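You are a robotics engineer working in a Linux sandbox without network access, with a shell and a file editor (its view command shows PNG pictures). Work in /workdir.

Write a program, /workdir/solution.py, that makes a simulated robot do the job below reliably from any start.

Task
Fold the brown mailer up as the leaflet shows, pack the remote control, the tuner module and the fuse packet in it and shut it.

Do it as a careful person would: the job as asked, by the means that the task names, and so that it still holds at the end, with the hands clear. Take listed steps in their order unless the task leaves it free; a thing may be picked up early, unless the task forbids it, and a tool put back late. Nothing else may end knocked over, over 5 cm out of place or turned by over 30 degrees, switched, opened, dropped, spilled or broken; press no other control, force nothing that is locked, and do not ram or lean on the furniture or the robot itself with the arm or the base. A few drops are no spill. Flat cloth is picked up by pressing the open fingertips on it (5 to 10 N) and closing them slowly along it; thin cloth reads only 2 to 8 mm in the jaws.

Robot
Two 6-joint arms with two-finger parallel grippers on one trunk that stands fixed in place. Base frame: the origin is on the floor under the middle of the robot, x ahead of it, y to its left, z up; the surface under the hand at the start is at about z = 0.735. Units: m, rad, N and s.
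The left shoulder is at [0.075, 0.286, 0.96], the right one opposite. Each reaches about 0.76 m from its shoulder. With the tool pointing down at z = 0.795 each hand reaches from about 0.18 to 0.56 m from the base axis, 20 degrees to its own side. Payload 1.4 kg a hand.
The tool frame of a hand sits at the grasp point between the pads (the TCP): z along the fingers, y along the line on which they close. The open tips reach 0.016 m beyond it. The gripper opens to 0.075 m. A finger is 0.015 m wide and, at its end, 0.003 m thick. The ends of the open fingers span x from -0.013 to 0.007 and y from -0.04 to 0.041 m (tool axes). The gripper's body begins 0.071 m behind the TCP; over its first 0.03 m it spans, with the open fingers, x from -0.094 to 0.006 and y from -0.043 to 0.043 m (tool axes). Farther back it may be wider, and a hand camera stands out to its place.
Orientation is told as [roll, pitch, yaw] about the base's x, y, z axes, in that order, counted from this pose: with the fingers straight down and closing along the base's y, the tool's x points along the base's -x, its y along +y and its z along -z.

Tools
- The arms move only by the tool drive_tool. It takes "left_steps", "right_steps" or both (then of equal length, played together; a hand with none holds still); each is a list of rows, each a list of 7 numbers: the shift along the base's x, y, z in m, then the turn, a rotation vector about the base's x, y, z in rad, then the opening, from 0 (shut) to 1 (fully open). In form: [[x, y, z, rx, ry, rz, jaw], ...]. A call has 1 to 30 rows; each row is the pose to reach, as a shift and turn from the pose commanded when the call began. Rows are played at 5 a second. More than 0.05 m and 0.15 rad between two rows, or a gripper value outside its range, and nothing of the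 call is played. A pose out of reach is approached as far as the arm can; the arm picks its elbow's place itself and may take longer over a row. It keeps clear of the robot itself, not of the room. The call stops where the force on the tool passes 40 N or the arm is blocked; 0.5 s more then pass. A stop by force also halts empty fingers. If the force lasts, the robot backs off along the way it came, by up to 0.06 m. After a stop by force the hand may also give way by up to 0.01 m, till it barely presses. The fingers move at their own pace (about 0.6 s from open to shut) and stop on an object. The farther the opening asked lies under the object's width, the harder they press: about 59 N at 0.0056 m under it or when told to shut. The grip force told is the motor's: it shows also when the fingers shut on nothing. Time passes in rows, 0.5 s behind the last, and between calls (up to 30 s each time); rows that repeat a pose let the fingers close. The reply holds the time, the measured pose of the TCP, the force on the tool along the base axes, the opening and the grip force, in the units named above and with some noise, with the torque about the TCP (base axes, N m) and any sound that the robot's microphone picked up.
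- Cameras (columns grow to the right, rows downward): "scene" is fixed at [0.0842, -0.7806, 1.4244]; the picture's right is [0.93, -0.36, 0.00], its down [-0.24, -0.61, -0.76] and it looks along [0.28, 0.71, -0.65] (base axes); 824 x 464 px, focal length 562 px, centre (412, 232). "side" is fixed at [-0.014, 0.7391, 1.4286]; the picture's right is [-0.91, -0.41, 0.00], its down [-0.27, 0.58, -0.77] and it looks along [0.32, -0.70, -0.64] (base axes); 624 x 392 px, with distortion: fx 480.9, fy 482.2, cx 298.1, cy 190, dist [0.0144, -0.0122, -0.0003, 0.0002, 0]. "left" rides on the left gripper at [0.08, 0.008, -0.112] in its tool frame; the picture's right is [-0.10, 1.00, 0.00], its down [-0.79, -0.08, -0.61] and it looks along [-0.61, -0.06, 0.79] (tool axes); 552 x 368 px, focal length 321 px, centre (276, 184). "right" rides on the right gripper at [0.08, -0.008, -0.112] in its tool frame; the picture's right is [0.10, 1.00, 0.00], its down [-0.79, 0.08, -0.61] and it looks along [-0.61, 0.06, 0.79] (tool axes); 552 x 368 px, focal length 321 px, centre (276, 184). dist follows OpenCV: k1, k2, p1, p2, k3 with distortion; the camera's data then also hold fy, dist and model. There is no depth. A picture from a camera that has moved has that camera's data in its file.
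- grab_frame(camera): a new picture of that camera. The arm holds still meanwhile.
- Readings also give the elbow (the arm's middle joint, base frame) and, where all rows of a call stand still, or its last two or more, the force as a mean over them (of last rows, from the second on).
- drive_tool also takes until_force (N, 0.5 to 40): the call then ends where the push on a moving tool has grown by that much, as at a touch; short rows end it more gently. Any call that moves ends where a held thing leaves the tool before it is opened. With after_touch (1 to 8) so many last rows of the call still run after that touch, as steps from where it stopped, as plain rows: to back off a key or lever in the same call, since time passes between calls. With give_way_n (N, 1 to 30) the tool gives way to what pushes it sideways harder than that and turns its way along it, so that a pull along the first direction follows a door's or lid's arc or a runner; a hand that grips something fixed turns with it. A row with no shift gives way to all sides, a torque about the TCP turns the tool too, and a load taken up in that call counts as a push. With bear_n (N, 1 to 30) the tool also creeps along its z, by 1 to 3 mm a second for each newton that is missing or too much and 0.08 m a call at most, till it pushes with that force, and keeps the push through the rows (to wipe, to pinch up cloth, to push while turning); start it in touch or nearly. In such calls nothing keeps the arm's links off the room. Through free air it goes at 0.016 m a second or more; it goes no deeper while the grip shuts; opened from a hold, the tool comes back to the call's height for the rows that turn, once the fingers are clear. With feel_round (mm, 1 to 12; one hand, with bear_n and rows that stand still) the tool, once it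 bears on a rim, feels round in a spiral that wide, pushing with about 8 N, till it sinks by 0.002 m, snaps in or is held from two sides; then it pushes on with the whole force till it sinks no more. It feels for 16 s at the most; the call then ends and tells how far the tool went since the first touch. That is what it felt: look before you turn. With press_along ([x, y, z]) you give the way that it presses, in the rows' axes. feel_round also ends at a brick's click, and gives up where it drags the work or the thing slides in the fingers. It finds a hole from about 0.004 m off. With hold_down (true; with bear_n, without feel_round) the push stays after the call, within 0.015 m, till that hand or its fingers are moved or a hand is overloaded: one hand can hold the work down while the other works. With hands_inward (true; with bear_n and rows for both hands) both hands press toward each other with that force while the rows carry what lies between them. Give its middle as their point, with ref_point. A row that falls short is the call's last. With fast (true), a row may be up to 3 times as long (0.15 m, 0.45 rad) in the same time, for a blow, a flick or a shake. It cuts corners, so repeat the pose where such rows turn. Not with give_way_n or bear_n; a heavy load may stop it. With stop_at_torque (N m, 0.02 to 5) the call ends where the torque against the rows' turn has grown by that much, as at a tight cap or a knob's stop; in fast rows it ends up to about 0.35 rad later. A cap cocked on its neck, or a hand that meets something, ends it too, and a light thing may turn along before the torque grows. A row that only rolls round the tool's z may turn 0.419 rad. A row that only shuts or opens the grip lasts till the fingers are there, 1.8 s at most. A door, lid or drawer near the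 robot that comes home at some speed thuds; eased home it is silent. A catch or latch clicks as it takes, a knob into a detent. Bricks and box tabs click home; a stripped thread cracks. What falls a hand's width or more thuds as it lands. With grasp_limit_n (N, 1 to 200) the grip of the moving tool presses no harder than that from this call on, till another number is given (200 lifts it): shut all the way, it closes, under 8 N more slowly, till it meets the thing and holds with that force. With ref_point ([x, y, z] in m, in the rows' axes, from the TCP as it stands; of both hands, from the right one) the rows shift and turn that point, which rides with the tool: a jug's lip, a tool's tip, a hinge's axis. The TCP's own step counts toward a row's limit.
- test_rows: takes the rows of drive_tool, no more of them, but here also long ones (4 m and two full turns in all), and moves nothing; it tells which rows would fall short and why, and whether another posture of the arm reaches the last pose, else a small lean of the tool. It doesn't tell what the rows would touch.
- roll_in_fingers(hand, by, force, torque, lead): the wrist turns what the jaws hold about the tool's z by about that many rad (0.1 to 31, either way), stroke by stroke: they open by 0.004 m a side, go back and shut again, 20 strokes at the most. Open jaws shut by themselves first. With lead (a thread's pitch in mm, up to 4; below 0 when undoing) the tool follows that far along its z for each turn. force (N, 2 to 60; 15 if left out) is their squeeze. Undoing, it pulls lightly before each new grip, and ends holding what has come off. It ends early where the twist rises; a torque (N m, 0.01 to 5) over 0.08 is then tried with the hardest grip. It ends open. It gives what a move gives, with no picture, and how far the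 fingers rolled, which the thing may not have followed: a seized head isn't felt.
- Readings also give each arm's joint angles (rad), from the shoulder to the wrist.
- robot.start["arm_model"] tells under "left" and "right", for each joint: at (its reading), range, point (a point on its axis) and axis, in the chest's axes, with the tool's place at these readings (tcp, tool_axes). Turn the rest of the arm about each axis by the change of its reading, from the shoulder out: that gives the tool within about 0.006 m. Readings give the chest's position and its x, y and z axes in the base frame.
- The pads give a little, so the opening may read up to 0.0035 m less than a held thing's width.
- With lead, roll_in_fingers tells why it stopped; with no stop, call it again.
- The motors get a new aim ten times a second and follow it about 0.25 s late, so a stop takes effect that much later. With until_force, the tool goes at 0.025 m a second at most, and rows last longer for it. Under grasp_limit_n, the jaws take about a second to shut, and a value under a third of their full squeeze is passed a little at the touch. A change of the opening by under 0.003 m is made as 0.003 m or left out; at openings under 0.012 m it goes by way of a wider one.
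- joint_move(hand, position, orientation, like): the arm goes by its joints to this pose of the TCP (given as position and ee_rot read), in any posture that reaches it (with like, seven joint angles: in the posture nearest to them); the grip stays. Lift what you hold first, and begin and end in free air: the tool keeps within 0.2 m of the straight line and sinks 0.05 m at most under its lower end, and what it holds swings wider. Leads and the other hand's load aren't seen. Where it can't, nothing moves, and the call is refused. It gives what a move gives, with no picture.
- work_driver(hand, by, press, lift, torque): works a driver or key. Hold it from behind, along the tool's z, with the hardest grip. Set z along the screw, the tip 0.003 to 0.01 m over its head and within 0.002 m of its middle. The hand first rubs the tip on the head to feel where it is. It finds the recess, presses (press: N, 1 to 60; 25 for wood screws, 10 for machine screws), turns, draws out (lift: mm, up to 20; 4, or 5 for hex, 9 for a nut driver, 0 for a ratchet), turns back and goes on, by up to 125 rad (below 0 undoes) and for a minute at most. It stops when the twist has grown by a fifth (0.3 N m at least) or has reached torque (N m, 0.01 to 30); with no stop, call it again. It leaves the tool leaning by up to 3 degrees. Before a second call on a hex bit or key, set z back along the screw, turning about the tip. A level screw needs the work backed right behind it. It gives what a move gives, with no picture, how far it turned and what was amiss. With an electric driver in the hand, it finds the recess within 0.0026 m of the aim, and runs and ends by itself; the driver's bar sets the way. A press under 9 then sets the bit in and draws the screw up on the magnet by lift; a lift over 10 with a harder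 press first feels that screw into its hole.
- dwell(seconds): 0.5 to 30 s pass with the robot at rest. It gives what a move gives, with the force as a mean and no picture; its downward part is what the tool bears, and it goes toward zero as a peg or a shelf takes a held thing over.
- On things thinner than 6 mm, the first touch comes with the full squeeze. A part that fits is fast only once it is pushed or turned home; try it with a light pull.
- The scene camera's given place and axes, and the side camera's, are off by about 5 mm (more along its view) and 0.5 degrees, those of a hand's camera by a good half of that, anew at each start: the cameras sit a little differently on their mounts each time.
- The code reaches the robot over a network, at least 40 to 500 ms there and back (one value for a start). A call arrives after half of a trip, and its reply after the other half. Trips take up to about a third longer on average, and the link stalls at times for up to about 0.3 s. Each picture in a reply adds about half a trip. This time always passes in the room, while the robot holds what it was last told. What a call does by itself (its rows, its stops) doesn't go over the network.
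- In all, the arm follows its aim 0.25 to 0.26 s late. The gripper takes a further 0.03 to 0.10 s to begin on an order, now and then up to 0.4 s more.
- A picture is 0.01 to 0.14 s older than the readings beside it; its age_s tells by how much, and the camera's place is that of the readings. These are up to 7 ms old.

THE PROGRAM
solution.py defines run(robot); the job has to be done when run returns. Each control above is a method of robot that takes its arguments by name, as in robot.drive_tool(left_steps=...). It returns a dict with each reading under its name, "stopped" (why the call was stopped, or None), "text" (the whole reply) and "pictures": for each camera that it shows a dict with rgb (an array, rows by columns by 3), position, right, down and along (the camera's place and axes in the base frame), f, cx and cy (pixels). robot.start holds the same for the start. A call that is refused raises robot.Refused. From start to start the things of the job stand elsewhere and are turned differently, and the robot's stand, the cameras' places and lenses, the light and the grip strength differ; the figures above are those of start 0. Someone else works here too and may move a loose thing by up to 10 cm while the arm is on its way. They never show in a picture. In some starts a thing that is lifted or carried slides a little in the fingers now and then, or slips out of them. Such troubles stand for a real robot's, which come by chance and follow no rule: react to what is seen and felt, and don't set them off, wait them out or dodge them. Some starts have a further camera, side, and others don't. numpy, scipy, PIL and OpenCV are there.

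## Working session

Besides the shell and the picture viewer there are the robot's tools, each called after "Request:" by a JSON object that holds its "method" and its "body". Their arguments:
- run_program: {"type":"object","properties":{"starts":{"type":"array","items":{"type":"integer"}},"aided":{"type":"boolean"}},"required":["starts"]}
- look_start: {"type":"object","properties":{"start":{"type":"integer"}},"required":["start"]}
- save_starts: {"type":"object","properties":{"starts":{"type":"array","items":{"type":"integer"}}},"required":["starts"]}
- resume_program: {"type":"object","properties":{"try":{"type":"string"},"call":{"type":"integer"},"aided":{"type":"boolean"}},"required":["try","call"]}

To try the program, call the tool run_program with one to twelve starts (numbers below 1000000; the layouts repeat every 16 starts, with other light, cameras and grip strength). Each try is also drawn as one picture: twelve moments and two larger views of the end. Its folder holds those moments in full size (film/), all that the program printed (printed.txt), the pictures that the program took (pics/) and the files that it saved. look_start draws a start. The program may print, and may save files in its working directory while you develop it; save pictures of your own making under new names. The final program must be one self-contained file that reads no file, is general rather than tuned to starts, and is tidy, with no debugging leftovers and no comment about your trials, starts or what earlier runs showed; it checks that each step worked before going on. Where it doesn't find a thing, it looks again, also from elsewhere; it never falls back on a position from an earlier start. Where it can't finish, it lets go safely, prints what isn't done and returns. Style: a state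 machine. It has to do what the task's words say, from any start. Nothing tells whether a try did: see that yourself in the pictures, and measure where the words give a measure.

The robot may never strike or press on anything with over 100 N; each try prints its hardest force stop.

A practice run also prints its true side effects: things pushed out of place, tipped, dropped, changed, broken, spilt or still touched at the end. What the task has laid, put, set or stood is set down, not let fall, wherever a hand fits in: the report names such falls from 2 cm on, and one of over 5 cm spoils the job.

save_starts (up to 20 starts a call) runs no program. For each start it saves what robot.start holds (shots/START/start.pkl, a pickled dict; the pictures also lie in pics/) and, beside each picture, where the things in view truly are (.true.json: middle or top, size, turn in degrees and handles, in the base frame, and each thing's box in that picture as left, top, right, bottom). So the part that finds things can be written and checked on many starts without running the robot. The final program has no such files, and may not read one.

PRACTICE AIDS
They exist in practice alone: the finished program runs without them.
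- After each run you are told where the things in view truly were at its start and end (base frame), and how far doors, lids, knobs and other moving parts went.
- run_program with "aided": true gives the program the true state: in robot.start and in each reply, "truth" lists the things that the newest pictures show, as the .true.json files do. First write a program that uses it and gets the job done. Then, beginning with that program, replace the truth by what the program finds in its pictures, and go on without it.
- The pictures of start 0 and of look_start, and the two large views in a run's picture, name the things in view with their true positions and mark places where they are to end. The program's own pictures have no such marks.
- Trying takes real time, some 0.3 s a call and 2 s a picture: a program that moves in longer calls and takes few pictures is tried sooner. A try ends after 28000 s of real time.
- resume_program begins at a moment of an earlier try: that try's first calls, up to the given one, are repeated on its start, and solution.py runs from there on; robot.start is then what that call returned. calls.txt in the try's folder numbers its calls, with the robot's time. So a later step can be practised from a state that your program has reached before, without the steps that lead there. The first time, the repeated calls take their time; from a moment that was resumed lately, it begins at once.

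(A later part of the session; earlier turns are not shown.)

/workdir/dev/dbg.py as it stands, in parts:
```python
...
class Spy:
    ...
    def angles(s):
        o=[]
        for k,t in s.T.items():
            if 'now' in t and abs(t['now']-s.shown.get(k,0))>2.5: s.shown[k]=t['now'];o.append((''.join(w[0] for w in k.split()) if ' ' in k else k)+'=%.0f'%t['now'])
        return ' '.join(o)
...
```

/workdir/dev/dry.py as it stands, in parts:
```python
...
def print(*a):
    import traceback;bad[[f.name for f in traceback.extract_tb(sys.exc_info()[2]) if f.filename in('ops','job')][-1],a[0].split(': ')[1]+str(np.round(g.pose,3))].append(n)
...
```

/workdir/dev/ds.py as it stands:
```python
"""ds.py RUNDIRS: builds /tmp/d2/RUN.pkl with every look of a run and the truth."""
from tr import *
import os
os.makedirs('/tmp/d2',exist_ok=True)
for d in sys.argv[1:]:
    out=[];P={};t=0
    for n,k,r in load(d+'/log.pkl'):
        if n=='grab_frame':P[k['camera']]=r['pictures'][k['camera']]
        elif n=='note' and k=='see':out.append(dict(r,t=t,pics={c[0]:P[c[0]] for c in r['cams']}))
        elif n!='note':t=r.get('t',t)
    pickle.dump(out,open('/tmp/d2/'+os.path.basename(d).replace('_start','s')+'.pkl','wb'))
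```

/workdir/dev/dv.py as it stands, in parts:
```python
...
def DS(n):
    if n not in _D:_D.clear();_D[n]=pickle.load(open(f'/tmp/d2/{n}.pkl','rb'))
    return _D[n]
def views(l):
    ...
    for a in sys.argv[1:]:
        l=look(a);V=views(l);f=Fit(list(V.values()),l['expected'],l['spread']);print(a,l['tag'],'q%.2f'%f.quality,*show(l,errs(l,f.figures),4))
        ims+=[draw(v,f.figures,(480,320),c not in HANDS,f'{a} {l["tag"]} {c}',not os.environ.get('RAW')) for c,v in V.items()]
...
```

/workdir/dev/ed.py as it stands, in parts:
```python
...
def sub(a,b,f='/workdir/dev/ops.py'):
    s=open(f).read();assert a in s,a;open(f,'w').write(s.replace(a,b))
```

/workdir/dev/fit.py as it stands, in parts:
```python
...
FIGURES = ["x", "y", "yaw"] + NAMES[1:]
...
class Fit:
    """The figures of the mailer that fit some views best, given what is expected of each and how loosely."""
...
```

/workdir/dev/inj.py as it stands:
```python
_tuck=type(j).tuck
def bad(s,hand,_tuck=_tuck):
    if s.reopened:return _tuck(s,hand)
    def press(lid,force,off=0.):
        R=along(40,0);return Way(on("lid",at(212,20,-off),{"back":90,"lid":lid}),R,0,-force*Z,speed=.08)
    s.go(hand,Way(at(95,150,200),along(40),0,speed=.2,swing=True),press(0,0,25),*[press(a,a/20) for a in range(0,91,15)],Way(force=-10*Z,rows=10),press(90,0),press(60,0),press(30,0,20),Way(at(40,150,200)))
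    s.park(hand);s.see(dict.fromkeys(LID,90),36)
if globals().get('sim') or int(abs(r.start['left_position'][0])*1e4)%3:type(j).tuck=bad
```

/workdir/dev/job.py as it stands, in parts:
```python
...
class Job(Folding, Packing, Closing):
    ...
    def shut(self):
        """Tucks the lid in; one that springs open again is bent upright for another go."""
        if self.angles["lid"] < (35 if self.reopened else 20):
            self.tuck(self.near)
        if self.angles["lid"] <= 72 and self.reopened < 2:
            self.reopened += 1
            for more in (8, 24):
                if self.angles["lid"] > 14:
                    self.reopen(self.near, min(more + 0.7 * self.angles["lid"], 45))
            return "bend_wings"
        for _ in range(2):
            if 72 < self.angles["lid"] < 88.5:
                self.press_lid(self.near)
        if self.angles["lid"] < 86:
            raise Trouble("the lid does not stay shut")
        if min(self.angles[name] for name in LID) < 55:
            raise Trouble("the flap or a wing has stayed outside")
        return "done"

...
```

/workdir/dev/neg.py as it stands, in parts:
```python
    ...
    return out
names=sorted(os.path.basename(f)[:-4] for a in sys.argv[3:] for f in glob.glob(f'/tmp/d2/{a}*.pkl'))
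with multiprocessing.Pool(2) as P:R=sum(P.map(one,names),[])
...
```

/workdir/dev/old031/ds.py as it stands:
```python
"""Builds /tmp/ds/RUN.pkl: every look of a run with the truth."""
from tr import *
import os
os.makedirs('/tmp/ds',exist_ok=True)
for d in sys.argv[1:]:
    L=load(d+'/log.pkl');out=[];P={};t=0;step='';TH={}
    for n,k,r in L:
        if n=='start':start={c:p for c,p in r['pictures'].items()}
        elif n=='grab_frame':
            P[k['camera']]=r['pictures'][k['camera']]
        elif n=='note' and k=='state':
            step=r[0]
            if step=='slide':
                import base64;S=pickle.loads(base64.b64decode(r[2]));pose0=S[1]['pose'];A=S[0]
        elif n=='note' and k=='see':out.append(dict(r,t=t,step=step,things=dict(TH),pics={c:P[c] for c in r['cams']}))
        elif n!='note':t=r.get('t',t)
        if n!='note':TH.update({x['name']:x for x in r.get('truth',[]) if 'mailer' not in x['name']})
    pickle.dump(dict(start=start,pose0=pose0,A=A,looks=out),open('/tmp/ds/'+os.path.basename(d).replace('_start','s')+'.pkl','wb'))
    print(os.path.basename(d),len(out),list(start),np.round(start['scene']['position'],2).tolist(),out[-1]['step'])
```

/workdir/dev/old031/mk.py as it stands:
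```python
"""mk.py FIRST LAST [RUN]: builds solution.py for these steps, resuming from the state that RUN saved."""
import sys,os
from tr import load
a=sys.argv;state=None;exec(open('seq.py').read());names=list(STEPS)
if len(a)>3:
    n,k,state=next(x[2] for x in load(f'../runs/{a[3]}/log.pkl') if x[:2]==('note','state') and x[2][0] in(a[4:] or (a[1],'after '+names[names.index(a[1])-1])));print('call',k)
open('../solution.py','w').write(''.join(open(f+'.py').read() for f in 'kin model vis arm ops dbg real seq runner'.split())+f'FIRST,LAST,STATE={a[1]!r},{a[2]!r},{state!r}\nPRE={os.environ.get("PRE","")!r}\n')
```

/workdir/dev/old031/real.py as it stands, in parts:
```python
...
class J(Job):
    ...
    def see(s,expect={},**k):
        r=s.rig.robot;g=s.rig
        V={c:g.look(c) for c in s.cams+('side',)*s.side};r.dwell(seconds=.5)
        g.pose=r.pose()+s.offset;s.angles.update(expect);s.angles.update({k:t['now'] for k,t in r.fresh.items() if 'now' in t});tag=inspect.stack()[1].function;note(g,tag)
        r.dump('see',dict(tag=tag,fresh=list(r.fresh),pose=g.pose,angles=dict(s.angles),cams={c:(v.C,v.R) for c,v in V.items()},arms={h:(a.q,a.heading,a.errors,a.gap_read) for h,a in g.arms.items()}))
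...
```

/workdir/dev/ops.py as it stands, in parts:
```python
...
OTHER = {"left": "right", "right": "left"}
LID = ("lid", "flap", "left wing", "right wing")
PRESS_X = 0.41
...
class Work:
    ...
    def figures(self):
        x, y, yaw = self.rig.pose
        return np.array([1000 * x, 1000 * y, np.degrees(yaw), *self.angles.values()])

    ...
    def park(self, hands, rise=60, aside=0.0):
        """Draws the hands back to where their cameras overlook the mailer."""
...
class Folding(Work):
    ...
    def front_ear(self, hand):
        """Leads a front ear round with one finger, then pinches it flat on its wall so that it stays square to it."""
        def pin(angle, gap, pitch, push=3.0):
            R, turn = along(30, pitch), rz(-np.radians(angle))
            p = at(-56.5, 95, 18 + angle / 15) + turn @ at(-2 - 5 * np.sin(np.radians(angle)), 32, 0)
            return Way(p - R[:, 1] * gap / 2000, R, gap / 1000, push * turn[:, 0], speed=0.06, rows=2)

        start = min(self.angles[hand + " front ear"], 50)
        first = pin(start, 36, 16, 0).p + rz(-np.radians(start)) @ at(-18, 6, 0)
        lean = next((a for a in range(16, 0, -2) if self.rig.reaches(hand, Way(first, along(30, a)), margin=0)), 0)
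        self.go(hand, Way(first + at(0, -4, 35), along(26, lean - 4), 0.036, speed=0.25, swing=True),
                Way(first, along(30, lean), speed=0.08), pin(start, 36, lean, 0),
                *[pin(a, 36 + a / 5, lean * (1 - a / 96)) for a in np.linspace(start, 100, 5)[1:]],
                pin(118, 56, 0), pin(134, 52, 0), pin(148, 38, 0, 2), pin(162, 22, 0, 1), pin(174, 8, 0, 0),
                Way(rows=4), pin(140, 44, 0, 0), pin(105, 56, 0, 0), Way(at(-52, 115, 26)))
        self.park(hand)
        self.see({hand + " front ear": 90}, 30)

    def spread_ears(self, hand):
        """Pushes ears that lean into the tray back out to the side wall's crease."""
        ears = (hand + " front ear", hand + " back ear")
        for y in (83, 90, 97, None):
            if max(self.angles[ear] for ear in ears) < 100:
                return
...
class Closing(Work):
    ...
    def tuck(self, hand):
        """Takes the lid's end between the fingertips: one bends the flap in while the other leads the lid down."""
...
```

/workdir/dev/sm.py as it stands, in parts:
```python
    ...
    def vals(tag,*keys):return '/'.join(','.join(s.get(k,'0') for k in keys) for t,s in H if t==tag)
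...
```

```bash
cd /workdir/dev; sed -n 296,392p ops.py
```

```text
                rig.pose = goal
                self.go(HANDS, lifted, grip(rest, slant))
            wall = next((a for a in np.linspace(rest, top - 14, 4) if widest(a - 3) >= 42), rest)
            bear = {"force": -2 * Z * (wall > rest), "torque": -0.005 * (wall - rest) * Y}
            self.go(HANDS, grip((rest + wall) / 2, slant, **bear), grip(wall, slant, **bear))
            slant = widest(wall - 3)
            for hand in HANDS:
                self.go(hand, Way(gap=0.02, rows=3), grip(wall, slant), Way(gap=0, rows=4), Way(**bear))
        self.go(HANDS, *stroke(wall, 87, slant, 3), grip(89, slant, 0, 2, force=-10 * Z, torque=-0.1 * Y, rows=4))
        self.angles.update({"back": 88, "left back ear": 87, "right back ear": 87})
        self.check_card(HANDS)
        self.see()

    def span(self, hand):
        """Keeps both long walls upright: the palm drags the front ear down, then the fingertips pinch the back ear."""
        R = across(0, 45)

        def palm(wall, push=(0, 0, 0), rise=0.0, pinch=0.0, **more):
            p = on("left front ear", at(-124, 110, 1.5), {"front": wall, "left front ear": 90}) + rise * Z
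            return Way(p - R @ PALM_EDGE, R, force=push - pinch * Z, torque=np.cross(R @ PALM_EDGE, push), **more)

        wall = self.angles["front"] - 2
        self.go(hand, Way(gap=0.044, rows=2), palm(wall, rise=0.018, speed=0.08),
                palm(wall, rise=0.005, gap=0.034, rows=2), palm(wall, (1, 0, -4), rows=2), palm(wall, (4, 0, -6)),
                palm(90, (4, 0, -7), rows=5), palm(90, (3, 0, -10), rows=3),
                palm(90, (3, 0, -9), gap=0, rows=4), palm(90, (2, 0, -8), pinch=12, rows=3))
        self.check_card(hand)

    def lift_side(self, hand):
        """Creases an outer wall by carrying its inner wall up and part of the way back."""
        def grip(outer, bend, back=0.0, **more):
            R = across(90 - outer - bend, 22)
            p = on("left inner", at(-14, 220, 1.5), {"left outer": outer, "left top": 5, "left inner": bend - 5})
            return Way(p - back * R[:, 2], R, **more)

        outer = self.angles[hand + " outer"]
        bend = max(36 - outer, self.bend(hand))
        self.go(hand, grip(outer, bend + 8, 0.05, gap=0.04, speed=0.25, swing=True), grip(outer, bend, 0.034),
                grip(outer, bend, speed=0.08), Way(gap=0, rows=4))
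        self.check_card(hand)
        rising = np.linspace((outer, bend), (82, 8), 7)[1:]
        self.go(hand, *[grip(a, b, force=rx(np.radians(a)) @ (0, 0, 2)) for a, b in rising], Way(rows=2),
                grip(60, 18), grip(36, 24), Way(gap=0.04, rows=2), grip(36, 24, 0.055), Way(at(-30, 240, 135)))
        self.see({hand + " outer": 37, hand + " top": 3, hand + " inner": 19}, 14, [hand])

    def roll_side(self, hand):
        """Pushes the outer wall upright and backs it with one finger while the other rolls the inner wall down."""
        def corner(outer, top, inner, pitch=34, back=0.0, push=(0, 0)):
            angles = {"left outer": outer, "left top": top, "left inner": inner}
            upper = on("left inner", at(14, 227, -1), angles)
            span = on("left outer", at(14, 123, 0), angles) - upper
            gap, R = min(0.07, np.linalg.norm(span)), across(min(56, np.degrees(np.arctan2(-span[2], span[1]))), pitch)
            p = upper + R[:, 1] * gap / 2 + back * Y
            return Way(p, R, gap, (0, -push[0], -push[1]), speed=0.06 + 2 * back, rows=2)

        outer, top, inner = (self.angles[f"{hand} {name}"] for name in ("outer", "top", "inner"))
        self.go(hand, corner(outer, top, inner, 15, 0.05), corner(outer, top, inner, 20, 0.015),
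                corner(outer + 8, 8, inner + 7, 25, push=(1, 0)), corner(65, 10, 34, push=(1, 0)),
                corner(89, 10, 36, push=(2, 1)),
                *[corner(89, a, b, push=(2, 3)) for a, b in ((12, 62), (15, 85), (17, 105), (22, 120), (40, 120))],
                self.astride(2, 14, z=26))

    def astride(self, force, gap, rows=3, z=15):
        """Waypoint of a hand astride a side wall, with its palm bearing on the wall's top."""
        R = across(0, 34)
        return Way(at(14, 98.5 - gap / 2, z), R, gap / 1000, (0, -1, -force),
                   np.cross(R @ PALM_EDGE, -force * Z) * (z < 20), rows=rows)

    def lock_side(self, hand):
        """Works the top crease, then sweeps the tabs over their slots under load and presses till they click."""
        press, self.rig.heard = self.astride, ""
        for attempt, force in enumerate((29, 31, 33, 31, 33, 35)):
            if attempt % 2 == 0:
                self.go(hand, press(15, 14, 4), press(15, 34, 2), press(force, 34), press(force, 25), press(force, 34),
                        press(3, 34), press(3, 14))
            self.go(hand, press(force - 4, 14, 6), press(force - 4, 14, 2), press(force - 4, 7, 4),
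                    press(force - 4, 16), press(force + 1, 16, 2), press(force + 1, 16), press(10, 16))
            if "click" in self.rig.heard:
                return
        raise Trouble("the tabs do not click home")

    def close_side(self, hand):
        """Rolls a side wall over its two ears and locks it."""
        self.spread_ears(hand)
        self.lift_side(hand)
        self.roll_side(hand)
        self.lock_side(hand)
        locked = [f"{hand} {part}" for part in ("front ear", "back ear", "outer", "top", "inner")]
        self.angles.update(dict.fromkeys(locked, 90.0))
        self.fast.update(locked)

    def centre(self):
        """Carries the tray by its side walls to where both hands reach its lid."""
        def grip(z, gap, **more):
            return Way(at(0, 94.5, z), across(4, 30), gap, **more)

        self.go(HANDS, grip(110, 0.045, speed=0.25, swing=True), grip(48, 0.045), Way(gap=0.0085), Way(rows=3),
```

```bash
cd /workdir/dev; ls /tmp/d2 | head -50 | tr '\n' ' '; python3 ds.py ../runs/041_start*; python3 dv.py 041s209:867 041s225:779
```

```text
036s49.pkl 036s51.pkl 036s52.pkl 036s54.pkl 036s56.pkl 036s58.pkl 036s59.pkl 036s60.pkl 036s61.pkl 036s62.pkl 036s63.pkl 038s64.pkl 038s65.pkl 038s66.pkl 038s67.pkl 038s68.pkl 038s69.pkl 038s70.pkl 038s71.pkl 038s73.pkl 038s74.pkl 038s77.pkl 038s78.pkl 039s106.pkl 039s72.pkl 039s75.pkl 039s76.pkl 039s79.pkl 039s80.pkl 039s81.pkl 039s82.pkl 039s83.pkl 039s85.pkl 039s89.pkl 039s90.pkl 041s209:867 bad q0.71 lid=51+39 flap=54+33 lw=94-18 rw=93-8
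041s225:779 bad q0.68 lid=51+39 flap=50+37 lw=94-34 rw=92-17
```

View /workdir/v.png

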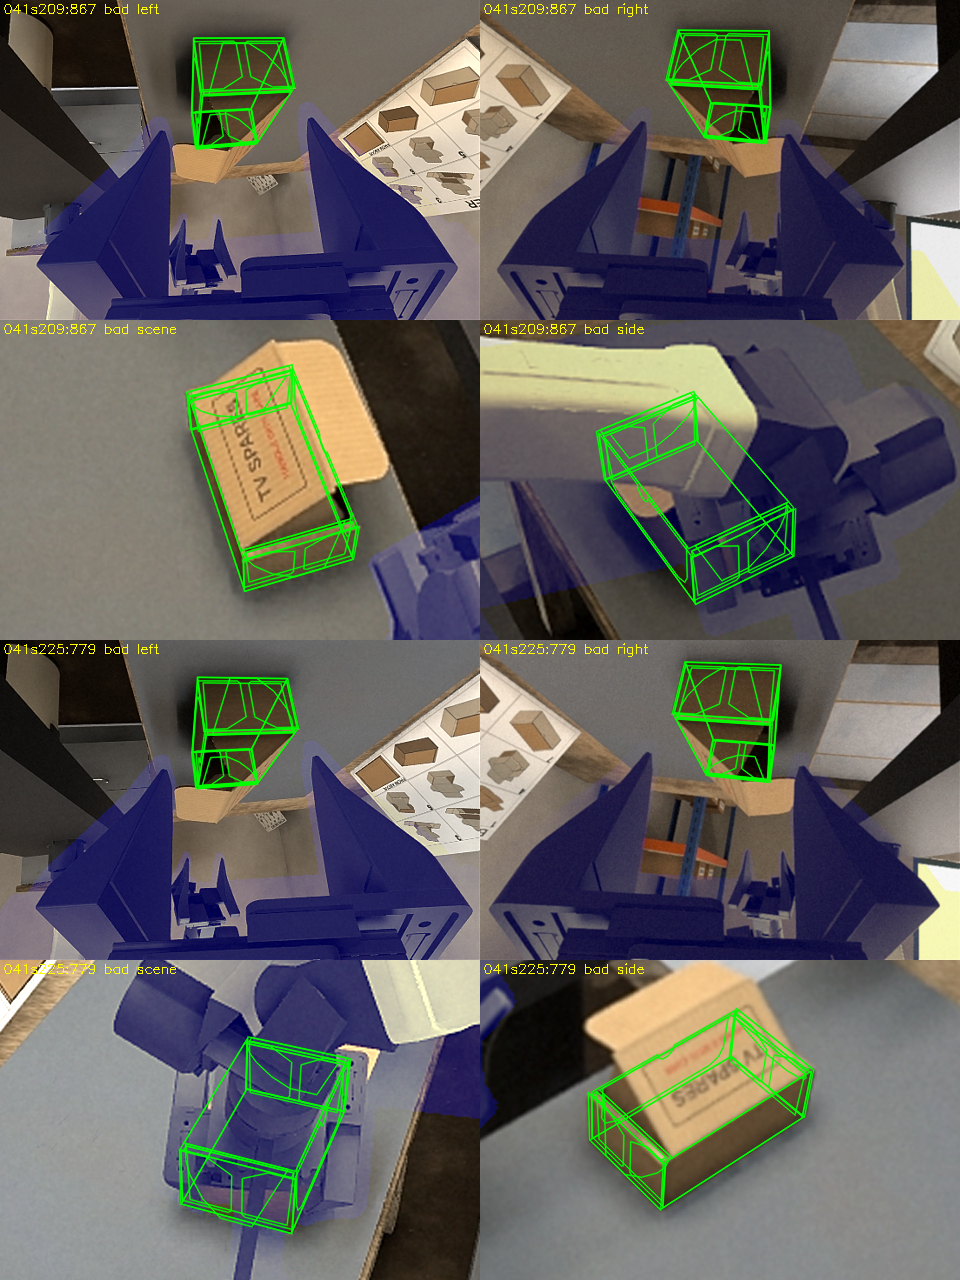

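```bash
cd /workdir/dev; cat > neg2.py <<'E'
"""neg2.py LID FLAP SPREAD RUN...: the last lid check, started from another expectation."""
from dv import *
import glob,multiprocessing
cv2.setNumThreads(1)
L,F,sp=map(float,sys.argv[1:4]);iL,iF=FIGURES.index('lid'),FIGURES.index('flap')
def one(n):
    D=DS(n);out=[]
    for i,l in enumerate(D):
        if l['tag'] not in('tuck','bad') or l['expected'][iL]!=90:continue
        K=[FIGURES.index(k) for k in("lid","flap","left wing","right wing")];s=l['spread'].copy();s[K]=sp
        if os.environ.get('WS'):s[K[2:]]=float(os.environ['WS'])
        e=l['expected'].copy();e[iL]=L;e[iF]=F
        for w,m in(('before',D[i-1-(l['tag']=='tuck')]),('after',l)):
            if w=='before' and not os.environ.get('B'):continue
            f=Fit(list(views(m).values()),e,s)
            out.append('%s q%.2f %s>%s'%(n[2:],f.quality,'/'.join('%.0f'%m['true'][k] for k in K[:2]),'/'.join('%.0f'%f.figures[k] for k in K)))
    return out
names=sorted(os.path.basename(f)[:-4] for a in sys.argv[4:] for f in glob.glob(f'/tmp/d2/{a}*.pkl'))
with multiprocessing.Pool(2) as P:print('; '.join(sum(P.map(one,names),[])))
E
time python3 neg2.py 50 50 25 036 038 039 041
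```

```text
6s49 q0.63 91/86>123/57/101/91; 6s51 q0.66 91/88>95/83/95/96; 6s52 q0.60 91/88>119/52/95/91; 6s54 q0.65 91/87>115/60/98/101; 6s56 q0.68 91/88>117/57/104/94; 6s58 q0.67 91/87>102/76/97/90; 6s59 q0.62 91/88>103/75/94/92; 6s60 q0.63 91/87>102/76/96/90; 6s61 q0.69 91/86>91/86/79/78; 6s62 q0.62 91/87>102/76/98/93; 6s63 q0.62 91/84>102/76/93/96; 8s64 q0.72 91/87>90/87/99/113; 8s65 q0.65 91/87>101/76/94/93; 8s66 q0.63 91/87>119/52/97/99; 8s67 q0.64 91/87>112/64/90/96; 8s68 q0.73 91/87>90/87/112/77; 8s69 q0.63 91/88>102/76/96/96; 8s70 q0.64 91/86>114/70/97/95; 8s71 q0.65 91/87>117/55/92/94; 8s73 q0.60 91/87>103/75/94/91; 8s77 q0.67 91/85>101/77/95/91; 8s78 q0.68 91/86>107/69/95/96; 9s106 q0.63 91/87>102/75/91/91; 9s72 q0.63 91/87>101/77/89/89; 9s75 q0.61 90/87>102/76/91/91; 9s76 q0.62 90/87>102/75/89/91; 9s79 q0.62 91/86>100/78/89/88; 9s80 q0.61 92/86>102/77/89/89; 9s81 q0.65 91/87>115/59/94/94; 9s82 q0.63 94/84>102/75/91/91; 9s83 q0.63 91/87>93/85/73/89; 9s85 q0.64 91/86>119/52/93/87; 9s89 q0.63 90/87>102/77/90/90; 9s90 q0.64 91/87>108/70/92/102; 1s209 q0.78 51/54>52/53/107/120; 1s216 q0.64 91/88>115/60/93/97; 1s217 q0.66 91/87>120/51/96/86; 1s218 q0.25 15/54>75/41/92/92; 1s218 q0.75 15/54>17/53/96/92; 1s218 q0.49 15/54>19/50/98/72; 1s219 q0.24 18/59>86/39/88/146; 1s219 q0.74 18/59>20/58/99/94; 1s219 q0.61 91/87>121/49/96/95; 1s225 q0.74 51/50>53/48/70/114; 1s226 q0.73 50/47>52/45/101/122; 1s227 q0.73 51/51>52/49/96/127; 1s230 q0.74 51/41>52/40/92/124; 1s238 q0.70 91/86>91/86/105/100
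real	1m3.964s
user	1m54.359s
sys	0m1.133s
```

```bash
cd /workdir/dev; cat ed.py mk.py; cat lg.sh sm.py; B=1 python3 neg2.py 50 50 25 039 041
```

```text
"""put('name', text): replaces a method in ops.py, or adds it at the end."""
import re
def put(text,f='/workdir/dev/ops.py'):
    s=open(f).read()
    for m in re.split(r'(?m)^(?=    def )',text.strip('\n')+'\n')[1:]:
        name=re.match(r'    def (\w+)',m).group(1);m=m.rstrip('\n')+'\n'
        k=re.search(r'(?ms)^    def %s\(.*?(?=\n    def |\n\n\S|\Z)'%name,s)
        s=s[:k.start()]+m+s[k.end():] if k else s.rstrip('\n')+'\n\n'+m
    open(f,'w').write(s)
def sub(a,b,f='/workdir/dev/ops.py'):
    s=open(f).read();assert a in s,a;open(f,'w').write(s.replace(a,b))
"""mk.py FIRST LAST [RUN [K]]: builds solution.py for these states, resuming from the Kth start of FIRST in RUN. mk.py final: the real one."""
import sys,os
from tr import load
a=sys.argv;state=None;parts=''.join(open(f+'.py').read() for f in 'kin model vis fit things arm ops job'.split())
if len(a)>3:
    n,k,state=[x[2] for x in load('../runs/%s/log.pkl'%a[3].replace('s','_start')) if x[:2]==('note','state') and x[2][0]==a[1]][int(a[4]) if len(a)>4 else 0];print('call',k)
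if a[1]!='final':parts+=open('dbg.py').read()+open('real.py').read()+f'FIRST,LAST,STATE={a[1]!r},{a[2]!r},{state!r}\nPRE={os.environ.get("PRE","")!r}\n'
compile(parts,'solution','exec');open('../solution.py','w').write(parts)
# lg.sh RUN [lines] [pattern]: compact logs of all starts of a run
for d in /workdir/runs/$(echo $1 | sed 's/s/_start/; s/^[0-9]*$/&*/'); do echo "-- $(basename $d)"; sed -E 's/\(the readings.*//; s/; the commanded pose is now the measured one//; s/stopped in //; s/the force on the tool passed its limit at//; s/the held thing left the tool/left/' $d/log.txt | grep -v '==' | grep -vE '^[0-9]+ [a-z_]+ \([^)]*\) $' | grep -E "${3:-.}" | tail -n ${2:-99} | cut -c1-220; done
"""sm.py RUN: one line per start with the telling values."""
import sys,glob,re
for d in sorted(glob.glob(f'/workdir/runs/{sys.argv[1]}_start*')):
    L=[l.split() for l in open(d+'/log.txt')];S={};o=[];T={}
    def vals(tag,*keys):return '/'.join(','.join(s.get(k,'0') for k in keys) for t,s in H if t==tag)
    H=[]
    for l in L:
        if len(l)<2:continue
        S.update(x.split('=') for x in l[2:] if re.fullmatch(r'[a-z]+=-?\d+',x));H.append((l[1],dict(S)))
        if l[1]=='==':T[l[2]]=float(l[0])
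    n=lambda t:sum(h[0]==t for h in H);txt=open(d+'/log.txt').read()
    print(d.split('start')[-1],'S' if "'side'" in txt else '-','be%d ps%d'%(n('back_ear'),n('pry_side')),'fw',vals('front_wall','front'),'>',vals('overfold_front','front'),'fe',vals('front_ear','lfe','rfe').split('/')[-1],'rb',vals('raise_back','back','front','lfe','rfe'),
      'ts',*['%.0f'%(T[b]-T[a]) for a,b in(('first_side','second_side'),('second_side','release')) if b in T],'top',vals('release','lt','rt'),'w',vals('flatten_wings','lw','rw'),'fl',vals('crease_flap','lid','flap'),'tk',vals('tuck','lid','flap'),'pl%d'%n('press_lid'),'T%d'%n('TROUBLE'),'F%d'%txt.count('passed its limit'),'q',min(re.findall(r' q(0\.\d+)',txt),default=''),L[-1][-1][:12])
9s106 q0.74 -1/68>-1/69/93/94; 9s106 q0.63 91/87>102/75/91/91; 9s72 q0.75 -1/50>-1/50/93/93; 9s72 q0.63 91/87>101/77/89/89; 9s75 q0.68 -1/62>-1/50/98/92; 9s75 q0.61 90/87>102/76/91/91; 9s76 q0.75 3/61>2/61/93/92; 9s76 q0.62 90/87>102/75/89/91; 9s79 q0.73 -1/69>-1/70/97/93; 9s79 q0.62 91/86>100/78/89/88; 9s80 q0.74 -1/49>-1/49/89/94; 9s80 q0.61 92/86>102/77/89/89; 9s81 q0.79 -1/52>-1/52/92/90; 9s81 q0.65 91/87>115/59/94/94; 9s82 q0.70 -1/65>-1/65/95/94; 9s82 q0.63 94/84>102/75/91/91; 9s83 q0.74 -1/49>-1/49/92/92; 9s83 q0.63 91/87>93/85/73/89; 9s85 q0.78 -1/52>-1/52/93/93; 9s85 q0.64 91/86>119/52/93/87; 9s89 q0.74 -1/50>-1/50/92/90; 9s89 q0.63 90/87>102/77/90/90; 9s90 q0.77 -1/63>-1/64/100/93; 9s90 q0.64 91/87>108/70/92/102; 1s209 q0.76 -0/69>-1/71/98/94; 1s209 q0.78 51/54>52/53/107/120; 1s216 q0.77 2/59>2/60/93/92; 1s216 q0.64 91/88>115/60/93/97; 1s217 q0.76 -1/53>-1/54/95/95; 1s217 q0.66 91/87>120/51/96/86; 1s218 q0.73 2/56>3/56/117/95; 1s218 q0.25 15/54>75/41/92/92; 1s218 q0.52 15/54>17/51/1/95; 1s218 q0.75 15/54>17/53/96/92; 1s218 q0.76 15/54>17/53/97/92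; 1s218 q0.49 15/54>19/50/98/72; 1s219 q0.72 2/61>2/62/97/95; 1s219 q0.24 18/59>86/39/88/146; 1s219 q0.70 18/59>20/59/100/94; 1s219 q0.74 18/59>20/58/99/94; 1s219 q0.74 -1/57>-1/59/102/95; 1s219 q0.61 91/87>121/49/96/95; 1s225 q0.76 -1/64>-1/65/97/93; 1s225 q0.74 51/50>53/48/70/114; 1s226 q0.78 2/58>2/60/98/95; 1s226 q0.73 50/47>52/45/101/122; 1s227 q0.76 -1/50>-1/51/96/96; 1s227 q0.73 51/51>52/49/96/127; 1s230 q0.79 2/49>3/49/94/100; 1s230 q0.74 51/41>52/40/92/124; 1s238 q0.74 2/61>2/56/99/97; 1s238 q0.70 91/86>91/86/105/100
```

```bash
cd /workdir/dev; cat arm.py
```

```text
# ---------------------------------------------------------------- the arms
STIFFNESS = np.array([80.0, 80.0, 80.0, 10.0, 10.0, 10.0])
PLAY = np.array([0.007, 0.009, 0.009, 0.023, 0.018, 0.018])
PLAY_PER_LOAD = np.array([0, 0.0021, 0.0021, 0, 0, 0])
LAG = np.array([0, 0, 0, 0.42, 0.42, 0.42])
BACKLASH = 0.0022
MOST_ROWS = 30
MIRROR = np.array([1, -1, 1])
TIP = np.array([0.0, 0.0, 0.015])
ERROR_SPREAD = np.array([0.008, 0.012, 0.012, 0.06, 0.04, 0.04, 0.03, 0.03, 0.012] + [0.004] * 3 + [0.005] * 3)


class Trouble(Exception):
    """A step cannot go on as planned."""


def listed(hands):
    return [hands] if hands in HANDS else list(hands)


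def row_size(hand, a, b):
    """The step between two commands, as a share of the longest row allowed."""
    (p0, R0), (p1, R1) = fk(hand, a), fk(hand, b)
    return max(np.linalg.norm(p1 - p0) / 0.048, np.linalg.norm(rlog(R1 @ R0.T)) / 0.146)


class Way:
    """A waypoint of the fingertips in the mailer's frame, with the force and torque that they exert there.

    Place, axes and opening carry over where left out. With swing the joints turn evenly, else the tips go straight.
    """

    def __init__(self, p=None, R=None, gap=None, force=(0, 0, 0), torque=(0, 0, 0), speed=0.12, swing=False, rows=1):
        self.p, self.R, self.gap, self.load = p, R, gap, np.array([force, torque], float)
        self.speed, self.swing, self.rows = speed, swing, rows

    def mirrored(self):
        return Way(None if self.p is None else self.p * MIRROR,
                   None if self.R is None else self.R * np.outer(MIRROR, MIRROR),
                   self.gap, self.load[0] * MIRROR, -self.load[1] * MIRROR, self.speed, self.swing, self.rows)


class Arm:
    """One arm: the errors of its readings, and the commands that bring the fingertips where they are wanted."""

    def __init__(self, hand, start):
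        self.hand, self.side = hand, SIDE[hand]
        self.errors, self.misfit, self.sights, self.mount_seen = np.zeros(15), 0.0, [], None
        self.parked = self.unsure = False
        self.read(start)
        self.restart(self.q)
        self.gap = self.gap_read
        p, R = fk(hand, self.q)
        view = View(start["pictures"][hand])
        self.mount_p, self.mount_R = R.T @ (view.C - p), R.T @ view.R

    def read(self, reply):
        self.q = joints_from_reading(self.hand, reply[self.hand + "_joint angles"])
        self.gap_read = reply[self.hand + "_finger_gap"]

    def restart(self, q):
        self.command = self.wanted = self.aim = q
        self.heading, self.load = np.zeros(6), np.zeros((2, 3))

    def tcp(self, q, errors=None):
        errors = self.errors if errors is None else errors
        p, R = fk(self.hand, q + errors[:6])
        return p + errors[6:9], R

    def tip(self, q=None):
        p, R = self.tcp(self.q - BACKLASH * self.heading if q is None else q)
        return p + R @ TIP, R

    def solve(self, p, R, margin=0.03):
        """Joint readings at which the fingertips truly have this pose, or None if they are out of range."""
        q = ik(self.hand, p - R @ TIP - self.errors[6:9], R)
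        if q is None:
            return None
        q = q - self.errors[:6]
        return q if np.all(q > Q_LOW + margin) and np.all(q < Q_HIGH - margin) else None

    def camera(self, q, errors):
        p, R = self.tcp(q, errors)
        return p + R @ (self.mount_p + errors[9:12]), R @ rexp(errors[12:]) @ self.mount_R

    def learn(self, view, info):
        """Refits the errors of the readings with one more measured place of the hand's camera."""
        spread = np.linalg.inv(info) + np.diag(np.repeat([0.0012, 0.004], 3) ** 2)
        self.sights.append((view.q, view.C, view.R, np.linalg.cholesky(np.linalg.inv(spread)).T))
        self.refit()

    def refit(self):
        def misses(errors):
            out = [errors / ERROR_SPREAD]
            if self.mount_seen is not None:
                out.append((self.mount_p + errors[9:12] - self.mount_seen) / 0.0007)
            for q, C, R, weight in self.sights:
                C_model, R_model = self.camera(q, errors)
                out.append(weight @ np.append(C_model - C, rlog(R_model @ R.T)))
            return np.concatenate(out)

        fit = least_squares(misses, self.errors, x_scale=ERROR_SPREAD, loss="soft_l1", f_scale=2.5, max_nfev=8)
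        self.errors, self.misfit = fit.x, fit.cost

    def lead(self, q, load):
        """The command that brings the soft, rubbing joints to q while the fingertips exert a force and a torque."""
        step = q - self.aim
        self.heading = np.clip(self.heading + step / 0.002, -1, 1)
        self.aim, self.load = q, load
        points, axes, p, R = chain(self.hand, q + self.errors[:6])
        push = ((np.cross(p + R @ TIP - points, load[0]) + load[1]) * axes).sum(1)
        play = PLAY + BACKLASH + PLAY_PER_LOAD * np.abs(push - gravity_torque(points, axes, R))
        return np.clip(q + play * self.heading + LAG * step + push / STIFFNESS, Q_LOW + 0.012, Q_HIGH - 0.012)

    def row(self, step):
        (p0, R0), (p, R) = fk(self.hand, self.command), fk(self.hand, step[:6])
        return [*(p - p0).tolist(), *rlog(R @ R0.T).tolist(), float(np.clip(step[6] / 0.075, 0, 1))]


class Rig:
    """Both arms and the cameras, worked in the frame of the mailer, which is mirrored for the right hand."""

    def __init__(self, robot):
        self.robot = robot
        self.arms = {hand: Arm(hand, robot.start) for hand in HANDS}
        self.pose, self.board = np.zeros(3), None
        self.fixed = {name: None for name in robot.start["pictures"] if name not in HANDS}
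        self.greys = {}
        self.heard = ""

    def take(self, reply):
        for arm in self.arms.values():
            arm.read(reply)
        self.heard += reply["text"]
        return reply

    def resync(self, hand):
        """Gives the arm a known command again, at the place where it stands."""
        arm = self.arms[hand]
        p, R = fk(hand, np.clip(arm.q, Q_LOW + 0.06, Q_HIGH - 0.06))
        self.take(self.robot.joint_move(hand=hand, position=p.tolist(),
                                        orientation=Rot.from_matrix(R @ DOWN).as_euler("xyz").tolist()))
        arm.restart(ik(hand, p, R))
        arm.unsure = False

    def own(self, hand, p, R):
        """A place and axes of the robot's frame as a hand's waypoints give them."""
        (origin, B), m = place(self.pose), MIRROR ** (hand == "right")
        return B.T @ (p - origin) * m, B.T @ R * np.outer(m, m)

    def at(self, hand, aimed=False):
        """Place and axes of a hand's fingertips, as read or as last aimed."""
        arm = self.arms[hand]
        return self.own(hand, *arm.tip(arm.aim if aimed else None))

    def reaches(self, hand, *ways, margin=0.06):
        origin, B = place(self.pose)
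        ways = [way if hand == "left" else way.mirrored() for way in ways]
        return all(self.arms[hand].solve(B @ way.p + origin, B @ way.R, margin) is not None for way in ways)

    def stretch(self, arm, way, state):
        """The straight piece from state to a waypoint: its rows needed, its sampler and its end."""
        origin, B = place(self.pose)
        q0, load0, gap0 = state
        p0, R0 = arm.tip(q0)
        p1 = p0 if way.p is None else B @ way.p + origin
        R1 = R0 if way.R is None else B @ way.R
        if way.swing:
            outward = unit(p1 - chain(arm.hand, q0)[0][0])
            nearby = p1 + np.outer((0, -0.008, 0.008, -0.016, 0.016, -0.024, -0.032), outward)
            p1 = next((p for p in nearby if arm.solve(p, R1, -0.06) is not None), p1)
        load1, gap1, turn = way.load @ B.T, gap0 if way.gap is None else way.gap, rlog(R1 @ R0.T)

        def joints(u):
            q = arm.solve(p0 + u * (p1 - p0), rexp(u * turn) @ R0, -0.1)
            if q is None:
                raise Trouble(f"the {arm.hand} hand does not reach {np.round(p1, 3)}")
            return q

        q1 = joints(1)

        def sampler(u):
            q = q0 + u * (q1 - q0) if way.swing else joints(u)
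            return q, load0 + u * (load1 - load0), gap0 + u * (gap1 - gap0)

        rows = max(way.rows, 5 * np.linalg.norm(p1 - p0) / way.speed, np.linalg.norm(turn) / 0.135)
        return int(np.ceil(rows)), sampler, (q1, load1, gap1)

    def go(self, hands, *ways):
        """Takes one hand or both through the same waypoints."""
        self.move(dict.fromkeys(listed(hands), ways))

    def move(self, ways):
        """Takes each hand through its own waypoints; the hands pass theirs together."""
        ways = {self.arms[hand]: [way if hand == "left" else way.mirrored() for way in ways[hand]] for hand in ways}
        states, samples, plan = [(arm.aim, arm.load, arm.gap) for arm in ways], [], []
        for together in zip(*ways.values()):
            rows, samplers, states = zip(*map(self.stretch, ways, together, states))
            samples += [[sampler((i + 1) / max(rows)) for sampler in samplers] for i in range(max(rows))]
        for sample in samples + samples[-1:]:
            for arm, (q, load, gap) in zip(ways, sample):
                arm.wanted, arm.gap, arm.parked = arm.lead(q, load), gap, False
            plan.append([np.append(arm.wanted, arm.gap) for arm in self.arms.values()])
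        self.play(np.array(plan), list(ways))

    def play(self, plan, moving):
        """Sends both arms' commands and openings. A stop unloads both arms, which then take up their plan gently."""
        arms, stops, single = list(self.arms.values()), 0, 0
        while len(plan):
            rows, last = [], np.array([np.append(arm.command, gap) for arm, gap in zip(arms, plan[0, :, 6])])
            for step in plan:
                n = 1 + int(max(row_size(arm.hand, a[:6], b[:6]) for arm, a, b in zip(arms, last, step)))
                rows += list(np.linspace(last, step, n + 1)[1:])
                last = step
            plan, steps, count = np.array(rows), {}, 1 if single > 0 else MOST_ROWS
            for j, arm in enumerate(arms):
                if arm in moving or not np.allclose(arm.command, arm.wanted):
                    steps[arm.hand + "_steps"] = [arm.row(row) for row in plan[:count, j]]
            reply = self.take(self.robot.drive_tool(**steps))
            why = reply["stopped"]
            for arm, row in zip(arms, plan[:count][-1]):
                arm.command = row[:6]
                if why or arm.hand + " hand out of reach" in reply["text"]:
                    arm.command, arm.unsure = arm.q, True
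            if not why:
                plan, single = plan[count:], single - 1
                continue
            stops += 1 if "left the tool" in why else 3
            if stops >= 8:
                for arm in arms:
                    arm.restart(arm.q)
                raise Trouble(why.split(";")[0])
            plan = plan[min(int(re.search(r"row (\d+)", why + " row 1")[1]), len(plan)) - 1:]
            here = np.array([np.append(arm.q, gap) for arm, gap in zip(arms, plan[0, :, 6])])
            single = 7 if "blocked" in why else 0
            plan = np.concatenate([np.linspace(here, plan[0], max(single, 3) + 1)[1:-1], plan])

    def look(self, camera):
        """A new picture, with its camera where it truly is and the robot's own parts hidden."""
        view = View(self.robot.grab_frame(camera=camera)["pictures"][camera])
        view.grey, view.board = self.greys.get(camera), self.board
        view.loose = (0.0015, 0.006) if camera in HANDS else (0.001, 0.001)
        if camera in HANDS:
            arm = self.arms[camera]
            R = view.R @ arm.mount_R.T
            q = ik(camera, view.C - R @ arm.mount_p, R)
            arm.q = arm.q if q is None else q
            view.q = arm.q - BACKLASH * arm.heading
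            view.C, view.R = arm.camera(view.q, arm.errors)
        elif self.fixed[camera]:
            view.C, view.R = self.fixed[camera]
        for hand, arm in self.arms.items():
            joints, axes, p, R = chain(hand, arm.q + arm.errors[:6])
            joints, p = joints + arm.errors[6:9], p + arm.errors[6:9]
            view.hide_gripper(p, R, arm.gap_read, 3 if hand != camera else 24 if arm.mount_seen is None else 6)
            if hand != camera:
                view.hide_arm(joints, axes, p, R)
        return view

    def calibrate(self):
        """Finds the flat blank and measures the arms and the cameras against it. Tells whether that worked."""
        for hand, arm in self.arms.items():
            arm.sights, arm.mount_seen = [], None
            self.resync(hand)
        self.pose = search_blank(self.look("scene"), (0.4, 0), 0.25, np.radians(np.arange(-24, 25, 3)))
        origin, B = place(self.pose)
        self.board = BOARD @ B.T + origin
        back = np.array([0.36 - self.pose[0], -self.pose[1], 0])
        seen = {hand: [] for hand in HANDS}
        for p, z, x in (((0.0, 0.14, 0.17), (0.1, -0.15, -1), (-1, 0.7, 0)),
                        ((-0.02, 0.10, 0.11), (0.0, -0.8, -1), (-1, 0, 0)),
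                        ((0.08, 0.11, 0.11), (0.5, -0.5, -1), (-0.4, 1, 0)),
                        ((0.03, 0.15, 0.12), (-0.05, -0.2, -1), (0.3, 1, 0)),
                        ((-0.05, 0.21, 0.18), (0.15, -0.35, -1), (-0.4, 1, 0))):
            spots = {"left": p + 0.6 * back, "right": p + 0.6 * MIRROR * back}
            self.move({hand: [Way(spots[hand], tool(z, x), 0.075, speed=0.22, swing=True)] for hand in HANDS})
            for hand, arm in self.arms.items():
                view = self.look(hand)
                seen[hand].append(view)
                if len(arm.sights) < 2:
                    found = search_blank(view, self.pose[:2], 0.08, self.pose[2] + np.radians(np.arange(-9, 10, 3)))
                    (o1, B1), (o0, B0) = place(found), place(self.pose)
                    view.C, view.R = B0 @ B1.T @ (view.C - o1) + o0, B0 @ B1.T @ view.R
                info = fit_camera(view, self.pose, (24, 16, 10, 6, 4, 3, 2, 2))
                if info is not None:
                    arm.learn(view, info)
                    self.greys[hand] = board_tint(view, self.pose)
        for hand, arm in self.arms.items():
            arm.mount_seen = find_tips(seen[hand], arm.mount_p, arm.mount_R)
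            arm.refit()
        for camera in self.fixed:
            view = self.look(camera)
            if fit_camera(view, self.pose, (12, 8, 6, 4, 3, 2, 2), (0.008, 0.012)) is not None:
                self.fixed[camera], self.greys[camera] = (view.C, view.R), board_tint(view, self.pose)
        return all(len(arm.sights) > 2 and arm.mount_seen is not None and arm.misfit < 40 for arm in self.arms.values())

    def views(self, hands=()):
        """Pictures from the fixed cameras, the parked hands and these hands."""
        cameras = [name for name in self.greys if name not in HANDS or name in hands or self.arms[name].parked]
        return [self.look(camera) for camera in cameras]
```

```bash
cd /workdir/dev; python3 - <<'E'
from ed import *
sub('''        self.park(hand)
        self.see(dict.fromkeys(LID, 90), 36)
''','''        self.park(hand)

    def see_lid(self):
        """Measures the lid, starting from half open: a shut lid's rim would also fit the rim of an open tray."""
        self.see(dict(zip(LID, (50, 50, 90, 90))), 25)
        if self.angles["lid"] > 72:
            self.see(dict.fromkeys(LID, 90), 36)
''')
sub('''            self.tuck(self.near)
''','''            self.tuck(self.near)
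        self.see_lid()
''','job.py')
sub(';s.see(dict.fromkeys(LID,90),36)','','inj.py')
sub("*1e4)%3","*1e4)%2",'inj.py')
sub("flatten_wings","flatten_wing",'sm.py')
sub("vals('tuck','lid','flap')","vals('tuck','lid','flap'),'sl',vals('see_lid','lid','flap')",'sm.py')
E
cat dbg.py real.py; cat many.sh; PRE="$(cat inj.py)" timeout 500 sh many.sh "8 1" shut shut 2>&1 | tail -20
```

```text
import pickle,time
SHORT={'front wall':'front','back wall':'back','lid':'lid','tuck flap':'flap'}
for h in HANDS: SHORT.update({h+' front ear':h+' front ear',h+' back ear':h+' back ear',h+' lid wing':h+' wing',h+' outer wall':h+' outer',h+' wall top':h+' top',h+' inner wall':h+' inner'})
class Spy:
    """Development wrapper: logs every call with the truth."""
    verbose=False
    def __init__(s,robot,f=None):
        s._r=robot;s.start=robot.start;s.Refused=robot.Refused;s.f=f or open('log.txt','w');s.p=None if f else open('log.pkl','wb');s.T={};s.t=0;s.n=0;s._see(robot.start);s.shown={}
        s._d('start',{},robot.start)
    def _d(s,*x):
        if s.p: pickle.dump(x,s.p);s.p.flush()
    def _see(s,r):
        s.fresh={SHORT.get(t['name'].replace('brown mailer ',''),t['name']):t for t in r.get('truth',[])};s.T.update(s.fresh);s.t=r.get('t',s.t)
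    def __getattr__(s,n):
        def f(**k):
            s.n+=1;r=getattr(s._r,n)(**k);s._see(r);s._d(n,k,r)
            if n not in('grab_frame','test_rows'):
                ex=[l for l in r['text'].split('\n') if not l.startswith(('t:','left_','right_','chest','stop')) and 'allow a turn' not in l]
                if s.verbose: s.say('   ',s.angles(),*[h[0]+mm(np.array(r[h+'_contact_force'])/1e3)+'%.0f'%(r[h+'_finger_gap']*1e3) for h in HANDS])
                if ex or r['stopped']: s.say('!',r['stopped'] or '',*ex)
            return r
        return f
    def say(s,*a): print('%.0f'%s.t,*a,file=s.f,flush=True)
    def dump(s,tag,x): s._d('note',tag,x)
    def angles(s):
        o=[]
        for k,t in s.T.items():
            if 'now' in t and abs(t['now']-s.shown.get(k,0))>2.5: s.shown[k]=t['now'];o.append((''.join(w[0] for w in k.split()) if ' ' in k else k)+'=%.0f'%t['now'])
        return ' '.join(o)
    def pose(s): b=s.T['brown mailer'];return np.array([*b['centre'][:2],np.radians((b['yaw']+180)%180-90)])
def mm(v): return '('+','.join('%.0f'%(x*1e3) for x in v)+')'
def note(g,tag):
    r=g.robot;p=r.pose();b=r.T['brown mailer']
    r.say(tag,*[h[0]+mm(g.at(h)[0]-g.at(h,True)[0])+'F()' for h in HANDS],mm([*p[:2],b['centre'][2]-.747]),'%.0f'%np.degrees(p[2]),r.angles())


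import inspect,traceback,base64,builtins
class Stop(Exception):pass
def short(k):return ''.join(w[0] for w in k.split()) if ' ' in k else k
_Fit=Fit
def Fit(views,expected,spread):
    cams=[(v.name,v.C,v.R,v.grey) for v in views];f=_Fit(views,expected,spread);r=SPY;g=RIG
    if AIDED:r.dwell(seconds=.5)
    st=[x.function for x in inspect.stack()[2:4]];true=f.figures.copy()
    if AIDED:
        if not hasattr(g,'offset'):g.offset=g.pose-r.pose()
        p=r.pose()+g.offset;true=np.array([p[0]*1e3,p[1]*1e3,np.degrees(p[2])]+[r.fresh[k]['now'] if k in r.fresh else f.figures[i+3] for i,k in enumerate(FIGURES[3:])])
    else:r.T.update({k:{'now':a} for k,a in zip(FIGURES[3:],true[3:])})
    e=f.figures-true
    r.say(st[0],'(%.0f,%.0f,%.0f)'%tuple(true[:3]),r.angles(),*['q%.2f'%f.quality]*int(f.quality<.68),*['?%s%+.0f'%(short(FIGURES[k]),e[k]) for k in range(19) if abs(e[k])>(3.5,3.5,1.5,3,5)[min(k,4)]])
    r.dump('see',dict(tag=st[0],fresh=list(r.fresh),true=true,expected=expected,spread=spread,got=f.figures,cams=cams,arms={h:(a.q,a.heading,a.errors,a.gap_read) for h,a in g.arms.items()},pose=np.array([*true[:2]/1e3,np.radians(true[2])])))
    return f
_look=Rig.look
def look(s,c):v=_look(s,c);v.name=c;return v
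Rig.look=look
_find=find_thing
def find_thing(views,name,centre,reach,**lim):
    f=_find(views,name,centre,reach,**lim);t=SPY.T.get(name)
    SPY.dump('find',dict(name=name,centre=centre,reach=reach,lim=lim,cams=[(v.name,v.C,v.R,v.grey,np.packbits(v.free>.5)) for v in views],got=f))
    SPY.say('find',name[:4],reach[1],f and (mm(f[0][:2]-t['centre'][:2]-RIG.offset[:2])+'%.0f'%((np.degrees(f[1])-t['yaw'])%180-90) if t else '')+' at'+mm(f[0][:2]-RIG.pose[:2]));return f
def print(*a,**k):
    if 'file' in k:builtins.print(*a,**k)
    else:SPY.say('TROUBLE',*a,[f.name for f in traceback.extract_tb(__import__('sys').exc_info()[2])][2:5])
def run(robot):
    global SPY,RIG,AIDED
    r=SPY=Spy(robot);AIDED='truth' in robot.start
    if STATE:
        g=RIG=Rig.__new__(Rig);g.robot=r;j=Job(g);A,G,JJ,r.T,r.n=pickle.loads(base64.b64decode(STATE));g.__dict__.update(G);j.__dict__.update(JJ);g.arms={};r.angles()
        for h in HANDS:g.arms[h]=Arm.__new__(Arm);g.arms[h].__dict__.update(A[h])
    else:g=RIG=Rig(r);j=Job(g)
    names=list(STATES)
    def wrap(n,f):
        def state(s):
            r.dump('state',(n,r.n,base64.b64encode(pickle.dumps(({h:a.__dict__ for h,a in g.arms.items()},{k:v for k,v in g.__dict__.items() if k not in('robot','arms')},{k:v for k,v in j.__dict__.items() if k not in('rig','go')},r.T,r.n))).decode()))
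            if n=='place_blank':r.say('cal',[(len(a.sights),round(a.misfit)) for a in g.arms.values()],list(g.greys)[2:])
            if names.index(n)>names.index(LAST):raise Stop
            r.say('==',n,r.n);return f(s)
        return state
    exec(PRE,globals(),dict(r=r,g=g,j=j))
    for n in names:setattr(Job,n,wrap(n,getattr(Job,n)))
    try:r.say('END',j.work(FIRST))
    except Stop:r.say('END stop')
    except Exception:r.say('CRASH',traceback.format_exc()[-500:])
# many.sh "layouts" first last lines
for n in $1; do echo $n; done | xargs -P2 -I{} sh -c "OMP_NUM_THREADS=1 FR=/tmp/f{}.pkl python3 s1.py {} $2 $3 > /tmp/o{} 2>&1"
for n in $1; do echo "-- $n"; sed -E 's/ l\([^)]*\)F\([^)]*\) r\([^)]*\)F\([^)]*\)//; s/TOUCH //; s/["{}'"'"']//g' /tmp/o$n | tail -n ${4:-99} | cut -c1-150; done
-- 8
560 tuck (396,2,-0) -0 lid=35 flap=123
573 see_lid (392,4,-0) 1 lid=88 flap=91
573 see_lid (392,4,-0) 1 
583 press_lid (392,4,-0) 1 
END done
-- 1
581 tuck (391,-21,-0) 1 lid=28 flap=126
594 see_lid (387,-23,-0) -1 lid=81 flap=96
594 see_lid (387,-23,-0) -1 
604 press_lid (387,-23,-0) -1 
613 press_lid (387,-23,-0) -1 lid=85
TROUBLE []
shutting the lid: the lid does not stay shut
END shut
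```

```bash
cd /workdir/dev; PRE="$(cat inj.py)" python3 mk.py measure shut
```

```text
(no output)
```

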